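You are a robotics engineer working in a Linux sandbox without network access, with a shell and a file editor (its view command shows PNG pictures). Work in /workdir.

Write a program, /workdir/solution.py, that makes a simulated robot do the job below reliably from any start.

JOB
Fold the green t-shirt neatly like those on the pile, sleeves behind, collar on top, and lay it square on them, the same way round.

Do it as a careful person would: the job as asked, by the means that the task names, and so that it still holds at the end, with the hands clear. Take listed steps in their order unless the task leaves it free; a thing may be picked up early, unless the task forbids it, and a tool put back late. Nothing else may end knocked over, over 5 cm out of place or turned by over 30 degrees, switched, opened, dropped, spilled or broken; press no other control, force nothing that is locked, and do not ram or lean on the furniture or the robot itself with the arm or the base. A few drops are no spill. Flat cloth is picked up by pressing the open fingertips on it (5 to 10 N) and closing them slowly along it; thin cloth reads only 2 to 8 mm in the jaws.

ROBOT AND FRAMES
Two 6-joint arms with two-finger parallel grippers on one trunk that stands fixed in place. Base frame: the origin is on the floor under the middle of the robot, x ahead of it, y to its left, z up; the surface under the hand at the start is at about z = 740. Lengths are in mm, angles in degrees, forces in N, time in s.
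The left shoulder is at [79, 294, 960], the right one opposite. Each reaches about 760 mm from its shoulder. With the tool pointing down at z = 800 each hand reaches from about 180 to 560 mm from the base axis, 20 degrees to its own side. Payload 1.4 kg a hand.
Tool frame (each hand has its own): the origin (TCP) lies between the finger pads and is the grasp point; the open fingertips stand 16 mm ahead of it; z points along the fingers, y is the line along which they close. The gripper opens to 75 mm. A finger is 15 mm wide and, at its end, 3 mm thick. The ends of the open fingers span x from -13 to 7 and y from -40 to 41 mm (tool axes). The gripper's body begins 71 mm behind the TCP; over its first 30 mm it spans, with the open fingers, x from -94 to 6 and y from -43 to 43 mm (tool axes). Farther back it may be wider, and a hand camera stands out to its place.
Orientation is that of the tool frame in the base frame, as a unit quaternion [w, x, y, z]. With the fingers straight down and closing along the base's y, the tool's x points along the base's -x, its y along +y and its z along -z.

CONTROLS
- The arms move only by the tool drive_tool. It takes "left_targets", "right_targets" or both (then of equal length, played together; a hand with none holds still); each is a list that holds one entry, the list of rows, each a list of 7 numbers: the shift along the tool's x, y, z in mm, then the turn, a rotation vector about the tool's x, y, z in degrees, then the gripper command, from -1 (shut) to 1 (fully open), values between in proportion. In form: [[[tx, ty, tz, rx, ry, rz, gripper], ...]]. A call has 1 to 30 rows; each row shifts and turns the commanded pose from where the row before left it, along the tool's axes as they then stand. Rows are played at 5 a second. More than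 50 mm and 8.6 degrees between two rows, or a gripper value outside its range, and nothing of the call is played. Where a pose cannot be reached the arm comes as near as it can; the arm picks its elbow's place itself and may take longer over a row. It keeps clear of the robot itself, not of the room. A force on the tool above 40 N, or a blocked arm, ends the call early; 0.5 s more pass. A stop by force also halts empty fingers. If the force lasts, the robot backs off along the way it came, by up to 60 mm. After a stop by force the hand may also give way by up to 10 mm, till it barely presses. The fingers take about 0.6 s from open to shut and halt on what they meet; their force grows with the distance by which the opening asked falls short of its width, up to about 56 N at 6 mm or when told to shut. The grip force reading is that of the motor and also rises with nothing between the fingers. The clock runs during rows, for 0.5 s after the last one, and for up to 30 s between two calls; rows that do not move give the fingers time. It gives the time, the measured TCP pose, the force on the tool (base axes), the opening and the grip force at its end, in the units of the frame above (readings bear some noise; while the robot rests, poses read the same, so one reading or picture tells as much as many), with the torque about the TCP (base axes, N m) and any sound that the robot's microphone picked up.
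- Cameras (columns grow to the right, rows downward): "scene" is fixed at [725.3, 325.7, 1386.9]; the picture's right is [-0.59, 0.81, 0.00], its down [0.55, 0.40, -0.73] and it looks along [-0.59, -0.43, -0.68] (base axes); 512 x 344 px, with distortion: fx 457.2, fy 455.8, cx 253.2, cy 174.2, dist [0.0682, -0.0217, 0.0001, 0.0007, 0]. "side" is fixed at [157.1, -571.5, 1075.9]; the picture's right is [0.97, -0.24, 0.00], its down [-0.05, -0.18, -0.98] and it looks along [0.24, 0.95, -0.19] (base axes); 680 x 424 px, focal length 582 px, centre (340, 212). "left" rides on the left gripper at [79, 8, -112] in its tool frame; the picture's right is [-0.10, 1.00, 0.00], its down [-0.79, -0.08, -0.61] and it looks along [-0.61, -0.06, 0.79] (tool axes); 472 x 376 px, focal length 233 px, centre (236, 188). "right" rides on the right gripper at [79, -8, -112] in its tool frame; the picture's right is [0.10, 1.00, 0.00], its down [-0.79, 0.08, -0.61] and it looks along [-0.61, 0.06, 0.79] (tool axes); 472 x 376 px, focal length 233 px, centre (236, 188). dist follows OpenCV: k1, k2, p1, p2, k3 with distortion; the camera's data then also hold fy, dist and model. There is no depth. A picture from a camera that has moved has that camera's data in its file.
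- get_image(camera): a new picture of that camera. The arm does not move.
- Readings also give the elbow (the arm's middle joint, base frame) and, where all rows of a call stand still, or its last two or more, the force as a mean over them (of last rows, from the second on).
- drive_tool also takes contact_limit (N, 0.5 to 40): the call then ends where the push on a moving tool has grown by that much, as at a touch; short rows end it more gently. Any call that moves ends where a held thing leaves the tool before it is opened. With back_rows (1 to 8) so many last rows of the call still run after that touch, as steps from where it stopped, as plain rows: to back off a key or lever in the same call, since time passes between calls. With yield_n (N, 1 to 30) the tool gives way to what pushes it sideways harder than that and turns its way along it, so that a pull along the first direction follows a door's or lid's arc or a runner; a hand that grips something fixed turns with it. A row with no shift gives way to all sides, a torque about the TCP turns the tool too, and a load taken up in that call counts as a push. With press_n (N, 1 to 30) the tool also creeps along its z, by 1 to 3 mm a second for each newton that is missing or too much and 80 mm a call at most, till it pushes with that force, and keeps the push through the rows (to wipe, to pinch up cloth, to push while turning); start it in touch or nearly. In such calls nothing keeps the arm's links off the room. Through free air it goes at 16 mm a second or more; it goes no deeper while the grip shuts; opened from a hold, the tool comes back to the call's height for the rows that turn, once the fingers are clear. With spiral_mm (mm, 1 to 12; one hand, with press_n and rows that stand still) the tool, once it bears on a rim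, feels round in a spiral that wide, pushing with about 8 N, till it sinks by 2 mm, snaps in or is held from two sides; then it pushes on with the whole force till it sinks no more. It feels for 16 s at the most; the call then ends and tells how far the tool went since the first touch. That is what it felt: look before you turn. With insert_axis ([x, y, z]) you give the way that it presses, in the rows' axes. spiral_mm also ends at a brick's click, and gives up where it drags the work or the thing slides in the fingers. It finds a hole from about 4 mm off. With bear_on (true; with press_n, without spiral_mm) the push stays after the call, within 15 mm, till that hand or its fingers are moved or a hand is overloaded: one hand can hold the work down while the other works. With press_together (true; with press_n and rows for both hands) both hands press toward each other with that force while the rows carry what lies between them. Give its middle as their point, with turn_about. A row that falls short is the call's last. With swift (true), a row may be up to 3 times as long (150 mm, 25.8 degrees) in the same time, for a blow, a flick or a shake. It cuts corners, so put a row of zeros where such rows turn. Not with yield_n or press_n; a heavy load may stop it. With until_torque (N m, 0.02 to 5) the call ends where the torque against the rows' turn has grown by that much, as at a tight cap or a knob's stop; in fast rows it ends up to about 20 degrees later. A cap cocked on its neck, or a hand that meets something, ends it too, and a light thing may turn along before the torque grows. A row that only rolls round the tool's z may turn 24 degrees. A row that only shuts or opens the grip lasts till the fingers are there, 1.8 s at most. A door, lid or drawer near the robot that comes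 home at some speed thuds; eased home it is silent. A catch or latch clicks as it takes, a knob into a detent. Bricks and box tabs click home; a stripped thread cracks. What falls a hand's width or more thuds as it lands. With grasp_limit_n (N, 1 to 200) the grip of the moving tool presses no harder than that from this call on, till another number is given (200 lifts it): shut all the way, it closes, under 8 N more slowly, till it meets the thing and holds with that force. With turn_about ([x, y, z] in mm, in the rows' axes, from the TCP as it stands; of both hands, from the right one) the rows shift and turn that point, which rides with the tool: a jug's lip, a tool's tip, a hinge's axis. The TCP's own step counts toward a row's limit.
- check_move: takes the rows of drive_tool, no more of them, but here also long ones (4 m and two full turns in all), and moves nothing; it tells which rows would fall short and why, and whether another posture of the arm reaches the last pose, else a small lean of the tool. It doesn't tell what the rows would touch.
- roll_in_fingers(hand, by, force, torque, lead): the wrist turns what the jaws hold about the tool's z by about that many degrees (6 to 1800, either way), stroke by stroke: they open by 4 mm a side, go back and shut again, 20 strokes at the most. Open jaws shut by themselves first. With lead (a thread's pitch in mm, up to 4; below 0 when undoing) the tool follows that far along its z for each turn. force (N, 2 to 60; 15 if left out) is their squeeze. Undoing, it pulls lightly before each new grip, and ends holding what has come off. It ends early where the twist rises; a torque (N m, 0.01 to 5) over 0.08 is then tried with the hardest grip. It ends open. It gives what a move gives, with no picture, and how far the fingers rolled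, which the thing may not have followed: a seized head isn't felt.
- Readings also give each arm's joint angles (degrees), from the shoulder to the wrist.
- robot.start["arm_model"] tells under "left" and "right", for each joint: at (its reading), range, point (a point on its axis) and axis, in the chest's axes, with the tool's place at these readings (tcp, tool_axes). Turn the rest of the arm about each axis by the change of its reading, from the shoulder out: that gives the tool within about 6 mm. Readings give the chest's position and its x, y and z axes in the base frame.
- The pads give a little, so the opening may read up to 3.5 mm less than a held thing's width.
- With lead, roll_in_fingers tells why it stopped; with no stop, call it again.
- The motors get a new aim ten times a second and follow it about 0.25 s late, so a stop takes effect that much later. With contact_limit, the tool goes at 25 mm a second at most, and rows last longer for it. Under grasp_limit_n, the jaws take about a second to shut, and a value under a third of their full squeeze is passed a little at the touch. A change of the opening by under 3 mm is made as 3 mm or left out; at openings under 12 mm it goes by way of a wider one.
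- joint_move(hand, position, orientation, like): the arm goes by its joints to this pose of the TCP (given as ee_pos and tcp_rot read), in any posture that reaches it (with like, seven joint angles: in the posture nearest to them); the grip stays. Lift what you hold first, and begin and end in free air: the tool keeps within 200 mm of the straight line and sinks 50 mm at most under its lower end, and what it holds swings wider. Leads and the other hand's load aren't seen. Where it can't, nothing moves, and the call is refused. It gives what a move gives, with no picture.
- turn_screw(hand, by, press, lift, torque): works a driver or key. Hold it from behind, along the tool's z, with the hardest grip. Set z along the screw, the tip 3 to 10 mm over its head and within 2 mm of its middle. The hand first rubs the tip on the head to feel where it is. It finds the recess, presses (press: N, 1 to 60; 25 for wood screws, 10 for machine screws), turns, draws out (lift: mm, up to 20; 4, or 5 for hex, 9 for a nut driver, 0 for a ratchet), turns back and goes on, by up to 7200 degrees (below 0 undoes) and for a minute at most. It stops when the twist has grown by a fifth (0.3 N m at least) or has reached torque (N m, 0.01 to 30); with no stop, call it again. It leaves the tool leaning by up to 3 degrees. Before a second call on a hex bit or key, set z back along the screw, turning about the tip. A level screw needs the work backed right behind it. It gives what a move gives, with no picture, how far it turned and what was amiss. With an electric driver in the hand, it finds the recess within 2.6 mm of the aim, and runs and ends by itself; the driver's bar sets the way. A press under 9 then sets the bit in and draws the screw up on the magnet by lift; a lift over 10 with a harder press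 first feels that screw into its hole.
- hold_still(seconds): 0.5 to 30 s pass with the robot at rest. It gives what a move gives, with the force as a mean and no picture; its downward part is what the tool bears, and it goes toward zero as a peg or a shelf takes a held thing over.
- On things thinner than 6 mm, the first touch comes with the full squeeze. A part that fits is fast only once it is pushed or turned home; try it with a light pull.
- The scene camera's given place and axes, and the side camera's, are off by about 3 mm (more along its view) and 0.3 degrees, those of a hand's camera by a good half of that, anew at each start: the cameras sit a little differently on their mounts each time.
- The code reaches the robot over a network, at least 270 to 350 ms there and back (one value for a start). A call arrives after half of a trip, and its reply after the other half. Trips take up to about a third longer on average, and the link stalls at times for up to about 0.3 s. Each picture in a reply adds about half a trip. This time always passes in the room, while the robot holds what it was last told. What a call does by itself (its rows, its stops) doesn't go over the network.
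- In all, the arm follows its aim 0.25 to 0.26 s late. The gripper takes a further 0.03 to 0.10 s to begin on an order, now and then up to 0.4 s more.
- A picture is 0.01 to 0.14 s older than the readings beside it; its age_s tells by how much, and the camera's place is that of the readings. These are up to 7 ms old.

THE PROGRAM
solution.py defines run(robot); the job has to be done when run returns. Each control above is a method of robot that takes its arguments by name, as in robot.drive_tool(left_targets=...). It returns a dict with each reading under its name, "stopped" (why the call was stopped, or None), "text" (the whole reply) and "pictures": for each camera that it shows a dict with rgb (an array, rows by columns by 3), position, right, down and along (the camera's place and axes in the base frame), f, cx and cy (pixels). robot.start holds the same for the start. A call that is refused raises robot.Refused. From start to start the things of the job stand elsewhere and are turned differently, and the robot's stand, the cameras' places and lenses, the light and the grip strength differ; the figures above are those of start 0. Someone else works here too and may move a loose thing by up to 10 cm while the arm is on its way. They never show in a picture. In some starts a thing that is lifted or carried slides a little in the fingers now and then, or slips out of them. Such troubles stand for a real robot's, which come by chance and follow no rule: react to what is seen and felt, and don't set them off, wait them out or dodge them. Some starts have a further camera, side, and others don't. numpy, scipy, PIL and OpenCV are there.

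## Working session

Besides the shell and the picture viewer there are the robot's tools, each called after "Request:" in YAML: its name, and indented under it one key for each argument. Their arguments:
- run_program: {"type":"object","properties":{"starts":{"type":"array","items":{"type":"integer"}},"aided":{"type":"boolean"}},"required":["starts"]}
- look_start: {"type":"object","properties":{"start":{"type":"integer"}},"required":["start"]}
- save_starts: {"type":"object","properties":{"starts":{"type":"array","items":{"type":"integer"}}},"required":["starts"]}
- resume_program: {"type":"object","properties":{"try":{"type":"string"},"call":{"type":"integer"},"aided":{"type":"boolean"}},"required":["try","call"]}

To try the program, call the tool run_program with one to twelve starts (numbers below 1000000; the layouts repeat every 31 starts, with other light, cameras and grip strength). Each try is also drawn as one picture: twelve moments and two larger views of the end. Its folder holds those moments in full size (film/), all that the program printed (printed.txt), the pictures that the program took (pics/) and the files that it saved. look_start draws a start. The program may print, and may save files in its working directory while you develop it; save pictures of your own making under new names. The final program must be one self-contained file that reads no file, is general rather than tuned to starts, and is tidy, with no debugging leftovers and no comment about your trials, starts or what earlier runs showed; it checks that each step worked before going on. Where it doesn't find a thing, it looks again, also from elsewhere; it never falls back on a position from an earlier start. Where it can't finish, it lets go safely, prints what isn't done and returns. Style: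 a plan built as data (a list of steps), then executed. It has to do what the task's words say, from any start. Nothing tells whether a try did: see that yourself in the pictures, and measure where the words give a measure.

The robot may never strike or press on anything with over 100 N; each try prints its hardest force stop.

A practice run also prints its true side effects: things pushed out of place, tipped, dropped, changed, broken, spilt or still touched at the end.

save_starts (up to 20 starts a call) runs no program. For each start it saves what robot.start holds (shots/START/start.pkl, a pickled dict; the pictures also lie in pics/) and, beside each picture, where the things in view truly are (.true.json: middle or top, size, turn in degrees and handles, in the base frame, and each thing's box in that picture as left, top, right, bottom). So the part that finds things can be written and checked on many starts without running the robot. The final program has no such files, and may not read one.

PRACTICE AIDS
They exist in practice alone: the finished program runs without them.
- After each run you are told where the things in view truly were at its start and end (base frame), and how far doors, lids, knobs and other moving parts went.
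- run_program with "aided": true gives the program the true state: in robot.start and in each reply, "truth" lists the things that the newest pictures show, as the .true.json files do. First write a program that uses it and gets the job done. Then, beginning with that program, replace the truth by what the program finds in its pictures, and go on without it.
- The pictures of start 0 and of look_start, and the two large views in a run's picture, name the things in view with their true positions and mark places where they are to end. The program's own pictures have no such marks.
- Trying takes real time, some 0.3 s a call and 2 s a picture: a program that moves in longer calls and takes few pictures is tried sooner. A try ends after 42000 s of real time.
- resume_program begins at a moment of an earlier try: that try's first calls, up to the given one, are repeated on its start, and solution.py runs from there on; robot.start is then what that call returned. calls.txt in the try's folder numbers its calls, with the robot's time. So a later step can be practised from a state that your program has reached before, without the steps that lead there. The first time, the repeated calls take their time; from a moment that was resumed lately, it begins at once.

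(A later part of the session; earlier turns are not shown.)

View /workdir/v/a.png

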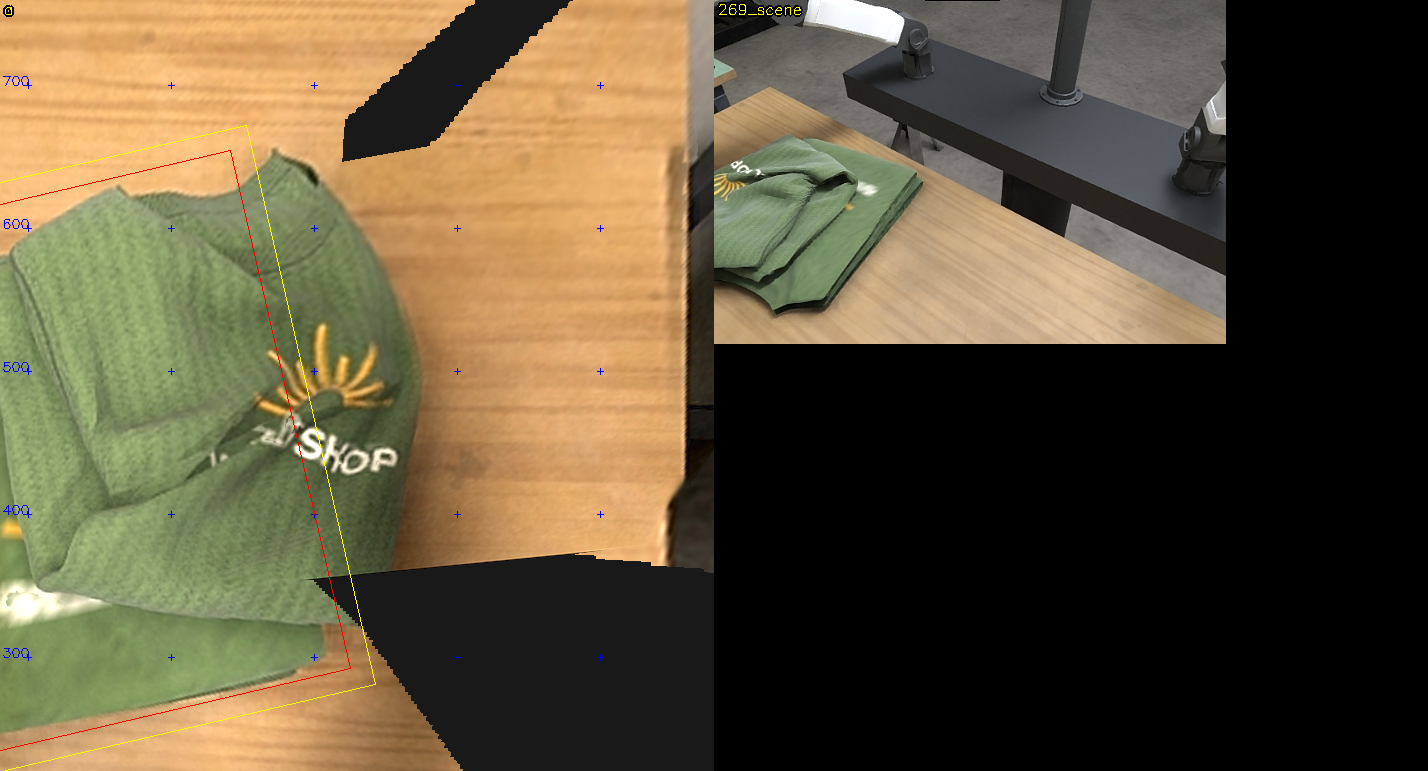

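```bash
cd /workdir; ls; ls exp src tools runs; wc -l src/*.py exp/*.py
```

```text
__pycache__
exp
pics
runs
shots
solution.py
src
start0
tools
v
exp:
e1.py
e10.py
e11.py
e12.py
e13.py
e14.py
e15.py
e16.py
e17.py
e2.py
e3.py
e4.py
e5.py
e6.py
e7.py
e8.py
e9.py

runs:
003_start5
004_start0
005_start0
006_start0
007_start0
007_start11
007_start19
007_start23
007_start24
007_start31
008_start0
008_start124
008_start31
008_start62
008_start93
009_start0
009_start124
009_start155
009_start186
009_start217
009_start31
009_start62
009_start93
010_start0
011_start0
011_start31
011_start62
011_start93
012_start0
013_start0
013_start4
014_start0
015_start4
016_start0
017_start0
018_start0
019_start0
020_start0
021_start0
022_start0
023_start0
024_start0
025_start0
026_start0

src:
a_kin.py
c_eyes.py
d_arms.py
dev.py
dev0.py
dev1.py
dev_ops.py
e_cloth.py
kin.py

tools:
build.sh
cal0.py
cal1.py
cal2.py
dry.py
kin0.py
lib.py
looks.py
mont.py
pics.py
tops.py
zoom.py
   95 src/a_kin.py
  249 src/c_eyes.py
  178 src/d_arms.py
  110 src/dev.py
   49 src/dev0.py
   14 src/dev1.py
   58 src/dev_ops.py
   91 src/e_cloth.py
   63 src/kin.py
   25 exp/e1.py
   11 exp/e10.py
   31 exp/e11.py
   10 exp/e12.py
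   19 exp/e13.py
   25 exp/e14.py
   29 exp/e15.py
   19 exp/e16.py
    7 exp/e17.py
   49 exp/e2.py
    9 exp/e3.py
   27 exp/e4.py
    7 exp/e5.py
   36 exp/e6.py
   65 exp/e7.py
   11 exp/e8.py
    8 exp/e9.py
 1295 total
```

```bash
cd /workdir; cat src/a_kin.py src/c_eyes.py
```

```text
import numpy as np
import cv2
from scipy import ndimage as ndi
from scipy.spatial.transform import Rotation as Rot

# ---------------------------------------------------------------- the robot's geometry

HANDS = ("left", "right")
SIGN = {"left": 1.0, "right": -1.0}
LOW = np.array([-148., -88., 2., -88., 2., -118.])
HIGH = np.array([173., 118., 175., 88., 178., 118.])
WRIST_TO_TCP = np.array([44., 0., 166.3])
TIP = 16.                        # the fingertips stand this far ahead of the TCP
TABLE_Z = 740.
STAND = (170., 800., 430.)       # the robot's own stand: front, underside, half width
UP = np.array([0., 0., 1.])


def unit(v):
    v = np.asarray(v, float)
    return v / max(np.linalg.norm(v), 1e-9)


def heading(v):
    return float(np.degrees(np.arctan2(v[1], v[0])))


def compass(deg):
    return np.array([np.cos(np.radians(deg)), np.sin(np.radians(deg))])


def wrap(deg, period=360.):
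    return (deg + period / 2) % period - period / 2


def quat(q):
    return Rot.from_quat([q[1], q[2], q[3], q[0]]).as_matrix()


def turn(axis, deg):
    x, y, z = unit(axis)
    K = np.array([[0, -z, y], [z, 0, -x], [-y, x, 0]])
    a = np.radians(deg)
    return np.eye(3) + np.sin(a) * K + (1 - np.cos(a)) * K @ K


def rotvec(R):
    return Rot.from_matrix(R).as_rotvec(degrees=True)


def tool(yaw=0., lean=0., toward=None):
    """Fingers down, turned by yaw about the vertical, then with the tips leant toward a heading."""
    c, s = compass(yaw if toward is None else toward)
    return turn([s, -c, 0], lean) @ turn(UP, yaw) @ np.diag([-1., 1., -1.])


def shoulder(hand):
    return np.array([60., 300. * SIGN[hand], 960.])


def fk(hand, q):
    s = SIGN[hand]
    a2, a3, a4 = np.radians(np.cumsum(q[1:4]))
    r = 20 + 264 * np.sin(a2) + 245 * np.sin(a3) - 60 * np.cos(a3) + 74 * np.sin(a4)
    h = 264 * np.cos(a2) + 245 * np.cos(a3) + 60 * np.sin(a3) + 74 * np.cos(a4)
    Z = turn(UP, -s * q[0])
    R = Z @ turn([0, 1, 0], np.degrees(a4)) @ turn([1, 0, 0], -s * (q[4] - 90)) @ turn(UP, -s * q[5])
    return shoulder(hand) + Z @ [r, 0, h] + R @ WRIST_TO_TCP, R


def ik(hand, p, R):
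    """The joint angles for a TCP pose (or many sets of axes), and the mm of stretch that the arm has to spare."""
    s = SIGN[hand]
    w = np.asarray(p, float) - R @ WRIST_TO_TCP - shoulder(hand)
    az = np.arctan2(w[..., 1], w[..., 0])
    c, n = np.cos(az)[..., None], np.sin(az)[..., None]
    rad, lat, up = c * R[..., 0, :] + n * R[..., 1, :], c * R[..., 1, :] - n * R[..., 0, :], R[..., 2, :]
    a4 = (np.arctan2(rad[..., 2], up[..., 2]) + np.pi / 2) % (2 * np.pi) - np.pi / 2
    x0 = np.cos(a4)[..., None] * rad - np.sin(a4)[..., None] * up
    q5 = np.pi / 2 + s * np.arcsin(np.clip(lat[..., 2], -1, 1))
    q6 = -s * np.arctan2(-x0[..., 1], x0[..., 0])
    r, h = np.hypot(w[..., 0], w[..., 1]) - 20 - 74 * np.sin(a4), w[..., 2] - 74 * np.cos(a4)
    d, l1, l2 = np.hypot(r, h), 264., np.hypot(245., 60.)
    e = np.arccos(np.clip((d * d - l1 * l1 - l2 * l2) / (2 * l1 * l2), -1, 1))
    q2 = np.arctan2(r, h) - np.arctan2(l2 * np.sin(e), l1 + l2 * np.cos(e))
    q3 = e + np.arctan2(60., 245.)
    return np.degrees(np.stack([-s * az, q2, q3, a4 - q2 - q3, q5, q6], -1)), l1 + l2 - d


def sag(hand, q):
    """What gravity adds to the joint readings: the shoulder gives, and the wrist's play is taken up."""
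    a2, a3, a4 = np.radians(np.cumsum(q[1:4]))
    out = (264 * np.sin(a2) * 2.7 + (245 * np.sin(a3) - 60 * np.cos(a3)) * 2.1) / 1000
    side = -np.sin(np.radians(q[4] - 90)) * np.cos(a4)
    return np.array([0, .42 * out, 0, .25 * np.tanh(6 * np.sin(a4)), -.33 * np.tanh(5 * side), 0])


# ---------------------------------------------------------------- pictures

# Outline of the open left gripper in its own camera, as slopes of the rays; the right one is its mirror image.
OWN_FINGERS = (np.array([(172, 160), (178, 178), (177, 300), (238, 298), (240, 270), (308, 265), (297, 150),
                         (322, 175), (395, 225), (432, 275), (385, 340), (385, 400), (115, 400), (115, 335),
                         (66, 275), (110, 230), (152, 192)]) - [236., 188.]) / 233.4


class View:
    """One picture, with its camera's data and its colours measured against the table's wood."""

    def __init__(self, name, pic, wood):
        self.name, self.rgb = name, np.asarray(pic["rgb"])[..., :3]
        self.f = np.array([pic["f"], pic.get("fy", pic["f"])], float)
        self.centre = np.array([pic["cx"], pic["cy"]], float) - .5
        self.dist = np.asarray(pic.get("dist", np.zeros(5)), float)
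        u, _, vt = np.linalg.svd(np.array([pic["right"], pic["down"], pic["along"]], float).T)
        self.told = self.pose = (np.array(pic["position"], float), u @ vt)
        a, b, light = self.chroma()
        woody = (a > .1) & (b < -.2) & (light > 50)
        if name not in wood and woody.sum() > 3000:
            wood[name] = (float(np.median(a[woody])), float(np.median(b[woody])))
        self.wood = wood.get(name, (.25, -.35))

    def chroma(self):
        im = cv2.GaussianBlur(self.rgb.astype(np.float32), (0, 0), .7) + 4
        return np.log(im[..., 0] / im[..., 1]), np.log(im[..., 2] / im[..., 1]), im[..., 1]

    def unblocked(self):
        m = np.zeros(self.rgb.shape[:2], np.uint8)
        if self.name in HANDS:
            cv2.fillPoly(m, [np.int32(OWN_FINGERS * [SIGN[self.name], 1] * self.f + self.centre)], 1)
            m = cv2.dilate(m, np.ones((15, 15), np.uint8))
        return m == 0

    def classes(self):
        """Masks of wood, green cloth and yellow print."""
        a, b, light = self.chroma()
        a, b, free = a - self.wood[0], b - self.wood[1], self.unblocked()
        yellow = (b < -.22) & (a > -.22) & (light > 40) & free
        wood = (a > -.17) & (b - .7 * a < .2) & (light > 20) & ~yellow & free
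        green = (a <= -.17) & (b + 1.1 * a < -.1) & (b < .24) & (light > 14) & ~yellow & free
        return wood, green, yellow

    def rays(self, uv):
        """Unit rays in the camera's frame."""
        if len(uv) == 0:
            return np.zeros((0, 3))
        K = np.array([[self.f[0], 0, self.centre[0]], [0, self.f[1], self.centre[1]], [0, 0, 1]])
        xy = cv2.undistortPoints(np.asarray(uv, float).reshape(-1, 1, 2), K, self.dist)[:, 0]
        d = np.c_[xy, np.ones(len(xy))]
        return d / np.linalg.norm(d, axis=1, keepdims=True)

    def project(self, points):
        d = (points - self.pose[0].astype(points.dtype)) @ self.pose[1].astype(points.dtype)
        z = np.maximum(d[..., 2], 1)
        x, y = d[..., 0] / z, d[..., 1] / z
        r = np.minimum(x * x + y * y, 1.5)
        k1, k2, p1, p2, k3 = map(float, self.dist)
        x, y = x * k + 2 * p1 * x * y + p2 * (r + 2 * x * x), y * k + p1 * (r + 2 * y * y) + 2 * p2 * x * y
        uv = np.stack([x * float(self.f[0]) + float(self.centre[0]), y * float(self.f[1]) + float(self.centre[1])], -1)
        uv[(d[..., 2] < 20) | (r >= 1.5) & bool(self.dist.any())] = -99
        return uv

    def table_edges(self):
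        """Rays to points on the rim of the wood, and to points one pixel outside them."""
        wood, green, yellow = self.classes()
        wood = cv2.morphologyEx(np.uint8(wood), cv2.MORPH_OPEN, np.ones((5, 5), np.uint8))
        n, label, stats, _ = cv2.connectedComponentsWithStats(wood)
        wood = np.isin(label, [i for i in range(1, n) if stats[i, 4] > 1500])
        green = cv2.morphologyEx(np.uint8(green), cv2.MORPH_OPEN, np.ones((4, 4), np.uint8))
        bad = cv2.dilate(green | np.uint8(~self.unblocked()), np.ones((9, 9), np.uint8)) > 0
        bad[:5] = bad[-5:] = bad[:, :5] = bad[:, -5:] = True
        P, N = [np.zeros((0, 2))], [np.zeros((0, 2))]
        for c in cv2.findContours(np.uint8(wood), cv2.RETR_EXTERNAL, cv2.CHAIN_APPROX_NONE)[0]:
            c = c[:, 0]
            ahead, behind = np.roll(c, -6, 0), np.roll(c, 6, 0)
            span = np.linalg.norm(ahead - behind, axis=1)
            k = (np.linalg.norm(ahead + behind - 2 * c, axis=1) < 2.5) & (span > 8) & ~bad[c[:, 1], c[:, 0]]
            k &= np.arange(len(c)) % 6 == 0
            P.append(c[k])
            N.append((ahead - behind)[k][:, ::-1] * [-1, 1] / span[k, None])
        P, N, steps = np.vstack(P), np.vstack(N), np.arange(-4, 4.01, .25)
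        im = cv2.GaussianBlur(self.rgb.astype(np.float32), (0, 0), .7)
        warm = im[..., 0] - im[..., 2] * np.exp(self.wood[0] - self.wood[1] - .46)
        across = P[:, None] + N[:, None] * steps[:, None]
        profile = sum(ndi.map_coordinates(warm, (across + N[:, None, ::-1] * [j, -j]).T[::-1], order=1).T
                      for j in (-2, 0, 2))
        fall = np.clip(-np.gradient(profile, axis=1), 0, None)
        fall = np.clip(fall - .5 * fall.max(1, keepdims=True, initial=0), 0, None) + 1e-9
        P = P + N * ((fall * steps).sum(1) / fall.sum(1))[:, None]
        return self.rays(P), self.rays(P + N)


class Rig:
    """The hidden errors of arms and cameras, found by fitting the table's four edges in many pictures."""

    # near, far, right and left edge and turn of the table; per arm six joints and the camera's mount; scene camera
    PRIOR = np.r_[np.zeros(5), np.tile([0, -.1, 0, 0, 0, 0, 0, 0, 0, 0, 0, 0], 2), np.zeros(6)]
    SPREAD = np.r_[99, 99, 99, 99, .3, np.tile([.25, .5, .6, 2, 2, 4, 1, 1, 1, .12, .12, .12], 2), 2, 2, 2, .2, .2, .2]

    def __init__(self, start):
        self.x, self.wood, self.mount = self.PRIOR.copy(), {}, {}
        for h in HANDS:
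            c, A = View(h, start["pictures"][h], self.wood).told
            R = quat(start[h + "_tcp_rot"])
            self.mount[h] = (R.T @ (c - start[h + "_ee_pos"]), R.T @ A)

    @property
    def table(self):
        return self.x[:4]

    def offsets(self, hand):
        return self.x[5:11] if hand == "left" else self.x[17:23]

    def true_joints(self, hand, q):
        return q + self.offsets(hand) + sag(hand, q)

    def read_joints(self, hand, q):
        q = q - self.offsets(hand)
        return q - sag(hand, q)

    def view(self, name, pic):
        v = View(name, pic, self.wood)
        if name in HANDS:
            R = v.told[1] @ self.mount[name][1].T
            q = ik(name, v.told[0] - R @ self.mount[name][0], R)[0]
            v.joints = q + sag(name, q)
        v.own = {"left": np.r_[5:17], "right": np.r_[17:29]}.get(name, np.r_[29:35])
        v.pose = self.camera(v, self.x[v.own])
        return v

    def camera(self, v, z):
        if v.name not in HANDS:
            return v.told[0] + z[:3], turn(z[3:], np.linalg.norm(z[3:])) @ v.told[1]
        p, R = fk(v.name, v.joints + z[:6])
        place, axes = self.mount[v.name]
        return p + R @ (place + z[6:9]), R @ turn(z[9:], np.linalg.norm(z[9:])) @ axes

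    @staticmethod
    def outside(pose, rays, table):
        """By what angle each ray passes outside each of the table's four edges."""
        Z = turn(UP, table[4])
        at = np.array([[table[0] - 500, 0, 0], [table[1] - 500, 0, 0], [0, table[2], 0], [0, table[3], 0]]) @ Z.T
        along = np.array([Z[:, 1], -Z[:, 1], -Z[:, 0], Z[:, 0]])
        n = np.cross(along, at + [500, 0, TABLE_Z] - pose[0])
        return rays @ pose[1].T @ (n / np.linalg.norm(n, axis=1, keepdims=True)).T

    @staticmethod
    def on_table(pose, rays):
        d = rays @ pose[1].T
        return pose[0][:2] + d[:, :2] * ((TABLE_Z - pose[0][2]) / np.minimum(d[:, 2], -1e-3))[:, None]

    def fit(self, views):
        """Returns the share of rim points that the fit explains."""
        seen = [(v, *v.table_edges()) for v in views]
        seen = [s for s in seen if len(s[1]) > 5]
        if len(seen) < 6:
            return 0.
        at = np.vstack([self.on_table(v.told, d) for v, d, _ in seen])
        out = np.vstack([self.on_table(v.told, e) for v, _, e in seen]) - at
        out /= np.linalg.norm(out, axis=1, keepdims=True) + 1e-9
        x = self.PRIOR.copy()
        for k, (axis, sign) in enumerate(((0, -1), (0, 1), (1, -1), (1, 1))):
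            beyond = ((at - [500, 0])[:, axis] * sign > 200) & (np.abs(at).max(1) < 1200)
            side = at[(out[:, axis] * sign > .8) & beyond, axis]
            if len(side) < 10:
                return 0.
            x[k] = side[np.argmax((np.abs(side[:, None] - side) < 30).sum(1))]
        prior = x.copy()
        for scale in (30, 20, 15, 10, 7, 5, 3, 2, 1.5, 1, 1, .7, .7, .7):
            H, g, misses = np.diag(self.SPREAD ** -2.), (x - prior) / self.SPREAD ** 2, []
            for v, d, e in seen:
                used = np.r_[0:5, v.own]
                z = x[used]
                pose = self.camera(v, z[5:])
                r = v.f[0] * self.outside(pose, d, z)
                facing = v.f[0] * self.outside(pose, e, z) - r
                miss = np.abs(r) + 1e3 * (facing < .5 * np.abs(facing).max())
                spot = self.on_table(pose, d)
                passing = spot + (pose[0][:2] - spot) * (STAND[1] - TABLE_Z) / (pose[0][2] - TABLE_Z)
                hidden = (passing[:, 0] < STAND[0] + 8) & (np.abs(passing[:, 1]) < STAND[2] + 20)
                rows, edge = np.arange(len(d)), miss.argmin(1)
                miss, r = miss[rows, edge], r[rows, edge]
                w = (1 + (miss / scale) ** 2) ** -2 / max(scale, 1) ** 2 * np.where(hidden, .01, 1)
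                J = np.array([v.f[0] * self.outside(self.camera(v, z[5:] + dz[5:]), d, z + dz)[rows, edge] - r
                              for dz in np.eye(len(z)) * 1e-3]).T * 1e3
                H[np.ix_(used, used)] += J.T @ (J * w[:, None])
                g[used] += J.T @ (w * r)
                misses.append(miss[~hidden])
            x -= np.linalg.solve(H, g)
        self.x = x
        for v in views:
            v.pose = self.camera(v, x[v.own])
        return float(np.mean(np.concatenate(misses) < 1.))


class TopView:
    """Several pictures laid together on a level plane; rows run toward the robot, columns to its right."""

    CELL, X0, Y0, SHAPE = 2., 1000., 760., (460, 880)

    def __init__(self, views, table, z=TABLE_Z + 3):
        self.views = views
        rows, cols = np.indices(self.SHAPE, dtype=np.float32)
        grid = np.stack([self.X0 - self.CELL * rows, self.Y0 - self.CELL * cols, np.full_like(rows, z)], -1)
        X, Y = grid[..., 0], grid[..., 1]
        self.top = (X > table[0] - 60) & (X < table[1]) & (Y > table[2] - 30) & (Y < table[3] + 30)
        wood, cloth, total = (np.zeros(self.SHAPE, np.float32) for _ in range(3))
        colour = np.zeros(self.SHAPE + (3,), np.float32)
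        for v in views:
            uv = v.project(grid)
            w, g, y = v.classes()
            inner = cv2.distanceTransform(np.pad(np.uint8(v.unblocked()), 1), cv2.DIST_L2, 3)[1:-1, 1:-1]
            layers = np.dstack([w, g | y, np.minimum(inner / 10, 1)]).astype(np.float32)
            layers = cv2.remap(layers, uv, None, cv2.INTER_LINEAR)
            ray = grid - np.float32(v.pose[0])
            far = np.linalg.norm(ray, axis=-1)
            weight = layers[..., 2] * (np.abs(ray[..., 2]) / far) ** 6 * (2.2 * v.f[0] / far) ** 2
            wood += np.float32(weight * layers[..., 0])
            cloth += np.float32(weight * layers[..., 1])
            level = np.median(v.rgb[w], axis=0) if w.sum() > 500 else np.median(v.rgb, axis=(0, 1))
            rgb = cv2.remap(v.rgb, uv, None, cv2.INTER_CUBIC) * np.float32([190, 150, 105] / (level + 1))
            sharp = np.float32(weight ** 6 * (.02 + ndi.maximum_filter(layers[..., :2].sum(-1), 9)) ** 3)
            colour += rgb * sharp[..., None]
            total += sharp
        self.seen = (wood + cloth > .02)
        self.rgb = np.uint8(np.clip(colour / (total[..., None] + 1e-30), 0, 255))
        mask = np.uint8((cloth > 1.3 * wood) & (cloth > .01) & self.top)
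        mask = cv2.morphologyEx(mask, cv2.MORPH_CLOSE, disc(3))
        self.cloth = cv2.morphologyEx(np.uint8(ndi.binary_fill_holes(mask)), cv2.MORPH_OPEN, disc(2)) > 0

    @classmethod
    def cell(cls, xy):
        """Column and row of points."""
        xy = np.asarray(xy, float)
        return np.stack([cls.Y0 - xy[..., 1], cls.X0 - xy[..., 0]], -1) / cls.CELL

    @classmethod
    def place(cls, cells):
        cells = np.asarray(cells, float)
        return np.stack([cls.X0 - cls.CELL * cells[..., 1], cls.Y0 - cls.CELL * cells[..., 0]], -1)


def disc(radius):
    return cv2.getStructuringElement(cv2.MORPH_ELLIPSE, (2 * radius + 1, 2 * radius + 1))
```

```bash
cd /workdir; cat src/d_arms.py src/e_cloth.py
```

```text
# ---------------------------------------------------------------- moving

# Outer points of the gripper's body and camera (tool axes), and the leans that a carrying hand may take.
BODY = np.array([(100, 0, -112), (85, 0, -90), (-94, 50, -71), (-94, -50, -71), (6, 50, -71), (6, -50, -71),
                 (-44, 70, -110), (-44, -70, -110), (-90, 0, -200), (0, 0, -240)], float)
LEANS = np.array([(a, b, 0) for a in np.arange(-96, 97, 8.) for b in np.arange(-96, 97, 8.) if np.hypot(a, b) < 97])
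LEANING = Rot.from_rotvec(LEANS, degrees=True).as_matrix()


def slack(hand, p, R):
    """How comfortably the arm takes this pose, clear of table and stand; below zero it cannot."""
    q, spare = ik(hand, p, R)
    wrist = np.asarray(p, float) - R @ WRIST_TO_TCP - shoulder(hand)
    body = np.asarray(p, float)[..., None, :] + BODY @ np.swapaxes(R, -1, -2)
    over_stand = np.maximum(body[..., 0] - STAND[0], body[..., 2] - STAND[1] - 55)
    room = np.minimum(body[..., 2] - TABLE_Z, over_stand).min(-1) - 10
    return np.min([spare / 2, (q - LOW).min(-1), (HIGH - q).min(-1), 110 - np.abs(q[..., 0]), room / 2,
                   np.hypot(wrist[..., 0], wrist[..., 1]) / 4 - 20], axis=0)


def steer(hand, R, points, yaws, others=None):
    """Tool axes along a path: as upright and as steady as reach allows, the wrist kept away from the other hand."""
    last, cost, trail = R[None], np.zeros(1), []
    for k, (p, yaw) in enumerate(zip(points, yaws)):
        apart = np.zeros(3) if others is None else others[k] - p
        liked = np.cross(unit(apart), UP) * np.clip((330 - np.linalg.norm(apart)) / 5, 0, 30)
        for give in (0, 20, -20, 45, -45, 90, -90):
            tools = LEANING @ tool(yaw + give)
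            ease = slack(hand, p, tools)
            if ease.max() > 1:
                break
        else:
            tools = LEANING @ tool(yaw)
            ease = slack(hand, p, tools)
        swing = np.degrees(np.arccos(np.clip((tools.reshape(-1, 9) @ last.reshape(-1, 9).T - 1) / 2, -1, 1)))
        total = cost + swing ** 2 / 8
        trail.append((tools, total.argmin(1)))
        cost = total.min(1) + np.linalg.norm(LEANS - liked, axis=1) / 3 + 4 * np.clip(6 - ease, 0, None) ** 2
        last = tools
    k, axes = int(cost.argmin()), []
    for tools, before in trail[::-1]:
        axes.append(tools[k])
        k = before[k]
    return axes[::-1]


def yaw_of(R):
    """The tool's turn about the vertical, its lean taken out."""
    upright = turn(np.cross(R[:, 2], -UP), np.degrees(np.arccos(np.clip(-R[2, 2], -1, 1)))) @ R
    return heading(-upright[:, 0])


def blend(a, b, share):
    """The pose part of the way from a to b."""
    r = rotvec(a[1].T @ b[1])
    return a[0] + share * (b[0] - a[0]), a[1] @ turn(r, share * np.linalg.norm(r))


class Arms:
    """Drives both arms in true base coordinates, through the rig's calibration."""

    def __init__(self, robot, rig):
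        self.robot, self.rig, self.reply = robot, rig, robot.start
        self.sent = {h: self.read(h) for h in HANDS}
        self.grip = {h: 1. for h in HANDS}

    def read(self, hand):
        return np.array(self.reply[hand + "_ee_pos"], float), quat(self.reply[hand + "_tcp_rot"])

    def true(self, hand, pose):
        return fk(hand, self.rig.true_joints(hand, ik(hand, *pose)[0]))

    def at(self, hand):
        return self.true(hand, self.read(hand))

    def aim(self, hand):
        return self.true(hand, self.sent[hand])

    def gap(self, hand):
        return float(self.reply[hand + "_finger_gap"])

    def force(self, hand):
        return np.array(self.reply[hand + "_ft_force"], float)

    def command(self, hand, p, R):
        q = self.rig.read_joints(hand, ik(hand, p, R)[0])
        return fk(hand, np.clip(q, LOW + [1, 1, 16, 1, 1, 1], HIGH - 1))

    def play(self, paths, **options):
        """paths: for each hand a list of (commanded place, axes, grip), one a row. False if it ended early."""
        count = max(len(path) for path in paths.values())
        for first in range(0, count, 30):
            rows = {}
            for h, path in paths.items():
                rows[h + "_targets"] = [[]]
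                for p, R, g in (path + [path[-1]] * (count - len(path)))[first:first + 30]:
                    p0, R0 = self.sent[h]
                    rows[h + "_targets"][0].append([float(v) for v in (*R0.T @ (p - p0), *rotvec(R0.T @ R), g)])
                    self.sent[h], self.grip[h] = (p, R), g
            self.reply = self.robot.drive_tool(**rows, **options)
            if self.reply["stopped"] or "out of reach" in self.reply["text"]:
                self.sent.update({h: self.read(h) for h in paths})
                return False
        return True

    @staticmethod
    def cut(starts, between, step, angle):
        """Cuts a move into as few rows as keep every hand within a row's limits."""
        def size(a, b):
            return max(max(np.linalg.norm(b[h][0] - a[h][0]) / step,
                           np.linalg.norm(rotvec(a[h][1].T @ b[h][1])) / angle) for h in starts)

        shares = np.linspace(0, 1, 9)
        fine = [starts] + [{h: between(h, t) for h in starts} for t in shares[1:]]
        length = np.cumsum([0] + [size(a, b) + 1e-6 for a, b in zip(fine, fine[1:])])
        rows, last = [], starts
        for t in np.interp(np.linspace(0, length[-1], int(1.02 * length[-1]) + 2)[1:], length, shares):
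            row = {h: between(h, t) for h in starts}
            parts = int(size(last, row) / 1.03) + 1
            rows += [{h: (*blend(last[h], row[h], (i + 1) / parts), row[h][2]) for h in starts} for i in range(parts)]
            last = row
        return {h: [row[h] for row in rows] for h in starts}

    def route(self, ways, step=45., angle=8.2):
        """ways: for each hand equally many waypoints (true place, axes, grip or None)."""
        paths = {h: [] for h in ways}
        last = {h: (*self.aim(h), self.grip[h]) for h in ways}
        for k in range(len(next(iter(ways.values())))):
            goal = {h: (np.asarray(w[k][0], float), w[k][1], last[h][2] if w[k][2] is None else w[k][2])
                    for h, w in ways.items()}
            joints = {h: (ik(h, *last[h][:2])[0], ik(h, *goal[h][:2])[0]) for h in ways}

            def between(h, t):
                p, R = blend(last[h], goal[h], t)
                q0, q1 = joints[h]
                if abs(q1[5] - q0[5]) > 100:
                    R = fk(h, q0 + t * (q1 - q0))[1]
                return (*self.command(h, p, R), goal[h][2])

            starts = {h: paths[h][-1] if paths[h] else self.sent[h] for h in ways}
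            for h, rows in self.cut(starts, between, step, angle).items():
                paths[h] += rows
            last = goal
        return paths

    def move(self, ways, step=45., **options):
        return self.play(self.route(ways, step, 20. if options.get("swift") else 8.2), **options)

    def carry(self, tracks, step=45., grip=None, **options):
        """tracks: for each hand equally many places (x, y, z), each with a new yaw as a fourth number if it turns."""
        marks = {}
        for h, track in tracks.items():
            p, R = self.aim(h)
            out = heading(p - shoulder(h))
            marks[h] = [np.r_[p, out + wrap(yaw_of(R) - out)]]
            for w in track:
                marks[h].append(np.r_[w, marks[h][-1][3]][:4])
        legs = np.max([np.linalg.norm(np.diff(m, axis=0) * [1, 1, 1, step / 8], axis=1) for m in marks.values()], 0)
        counts = np.ceil(legs / (2 * step) + 1e-6).astype(int)
        fine = {h: np.vstack([np.linspace(a, b, n + 1)[1:] for a, b, n in zip(m, m[1:], counts)])
                for h, m in marks.items()}
        ways = {}
        for h, f in fine.items():
            others = next((g[:, :3] for k, g in fine.items() if k != h), None)
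            ways[h] = [(w[:3], R, grip) for w, R in zip(f, steer(h, self.aim(h)[1], f[:, :3], f[:, 3], others))]
        return self.move(ways, step * 1.05, **options)

    def posture(self, goals):
        """Goes by the joints to the given readings, with open fingers."""
        now = {h: ik(h, *self.sent[h])[0] for h in goals}
        rows = self.cut({h: self.sent[h] for h in goals},
                        lambda h, t: (*fk(h, now[h] + t * (np.array(goals[h]) - now[h])), 1.), 80., 18.)
        return self.play(rows, swift=True)

    def look(self, camera):
        return self.rig.view(camera, self.robot.get_image(camera=camera)["pictures"][camera])


# ---------------------------------------------------------------- finding the shirt

# One side of a flat t-shirt: mm inward from the side seam, mm up from the hem.
SIDE = np.array([(200, 0), (0, 0), (0, 404), (-47, 396), (-118, 543), (61, 618), (140, 643)], float)


def along_line(corners, step=12.):
    """Points along a polyline, and the normals to its left."""
    points, normals = [], []
    for a, b in zip(corners, corners[1:]):
        n = max(1, int(np.linalg.norm(b - a) / step))
        points += [a + (b - a) * (i + .5) / n for i in range(n)]
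        normals += [unit(b - a)[::-1] * [-1, 1]] * n
    return np.array(points), np.array(normals)


def spin(deg):
    c, s = compass(deg)
    return np.array([[c, -s], [s, c]])


class Blob:
    """A patch of cloth in a top view."""

    def __init__(self, mask):
        self.mask = mask
        self.area = float(mask.sum()) * TopView.CELL ** 2
        self.middle = TopView.place(np.argwhere(mask).mean(0)[::-1])
        rim = max(cv2.findContours(np.uint8(mask), cv2.RETR_EXTERNAL, cv2.CHAIN_APPROX_NONE)[0], key=len)
        self.rim = TopView.place(rim[:, 0])
        self.field = (ndi.distance_transform_edt(~mask) - ndi.distance_transform_edt(mask) + mask - .5) * TopView.CELL

    def outside(self, points):
        """How far points lie outside the cloth; below zero they lie on it."""
        cells = TopView.cell(points)
        return ndi.map_coordinates(self.field, [cells[..., 1], cells[..., 0]], order=1, mode="nearest")

    def extreme(self, direction):
        reach = self.rim @ unit(direction)
        return self.rim[reach > reach.max() - 2].mean(0)

    def edge(self, inside, direction, most=400.):
        """Where the cloth ends, going from a point in a direction."""
        way = inside + np.arange(0, most)[:, None] * unit(direction)
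        off = self.outside(way) > 0
        return way[off.argmax() if off.any() else -1]

    def match(self, points, normals, angles, least_x):
        """Lays a piece of outline, whose origin is a point of it, on the rim: origin, turn, and each point's miss."""
        def misses(origins, deg):
            p, n = origins[..., None, :] + points @ spin(deg).T, normals @ spin(deg).T
            miss = np.maximum(np.abs(self.outside(p + 7 * n) - 7), np.abs(self.outside(p - 7 * n) + 7))
            return np.where(p[..., 0] < least_x, np.nan, miss)

        def cost(origins, deg, scale):
            m = misses(origins, deg)
            return np.nan_to_num(m * m / (m * m + scale ** 2), nan=.4).mean(-1)

        starts = self.rim[::5]
        costs = np.array([cost(starts, deg, 18.) for deg in angles])
        i, j = np.unravel_index(costs.argmin(), costs.shape)
        origin, deg = starts[j], angles[i]
        grid = np.stack(np.meshgrid(np.arange(-3, 4.), np.arange(-3, 4.)), -1).reshape(-1, 2)
        for step in (6, 3, 1.5, .7):
            turns = deg + step * np.arange(-3, 4) / 6
            costs = np.array([cost(origin + step * grid, d, 6 + step) for d in turns])
            i, j = np.unravel_index(costs.argmin(), costs.shape)
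            origin, deg = origin + step * grid[j], turns[i]
        return origin, deg, misses(origin, deg)


class Side:
    """The side of the shirt that faces the robot, with the collar to the robot's right."""

    def __init__(self, blob, table):
        points, normals = along_line(SIDE * [1, -1])
        self.origin, self.turn, miss = blob.match(points, -normals, np.arange(-40, 41, 4.), table[0] + 4)
        self.fit = float(np.mean(miss[~np.isnan(miss)] < 9))
        self.miss, self.points = miss, self.origin + points @ spin(self.turn).T

    def at(self, inward, up):
        return self.origin + spin(self.turn) @ [inward, -up]


def blobs(top):
    """The patches of cloth in a top view, from left to right."""
    label, count = ndi.label(top.cloth)
    masks = [label == i for i in range(1, count + 1)]
    return sorted((Blob(m) for m in masks if m.sum() * TopView.CELL ** 2 > 15000), key=lambda b: -b.middle[1])
```

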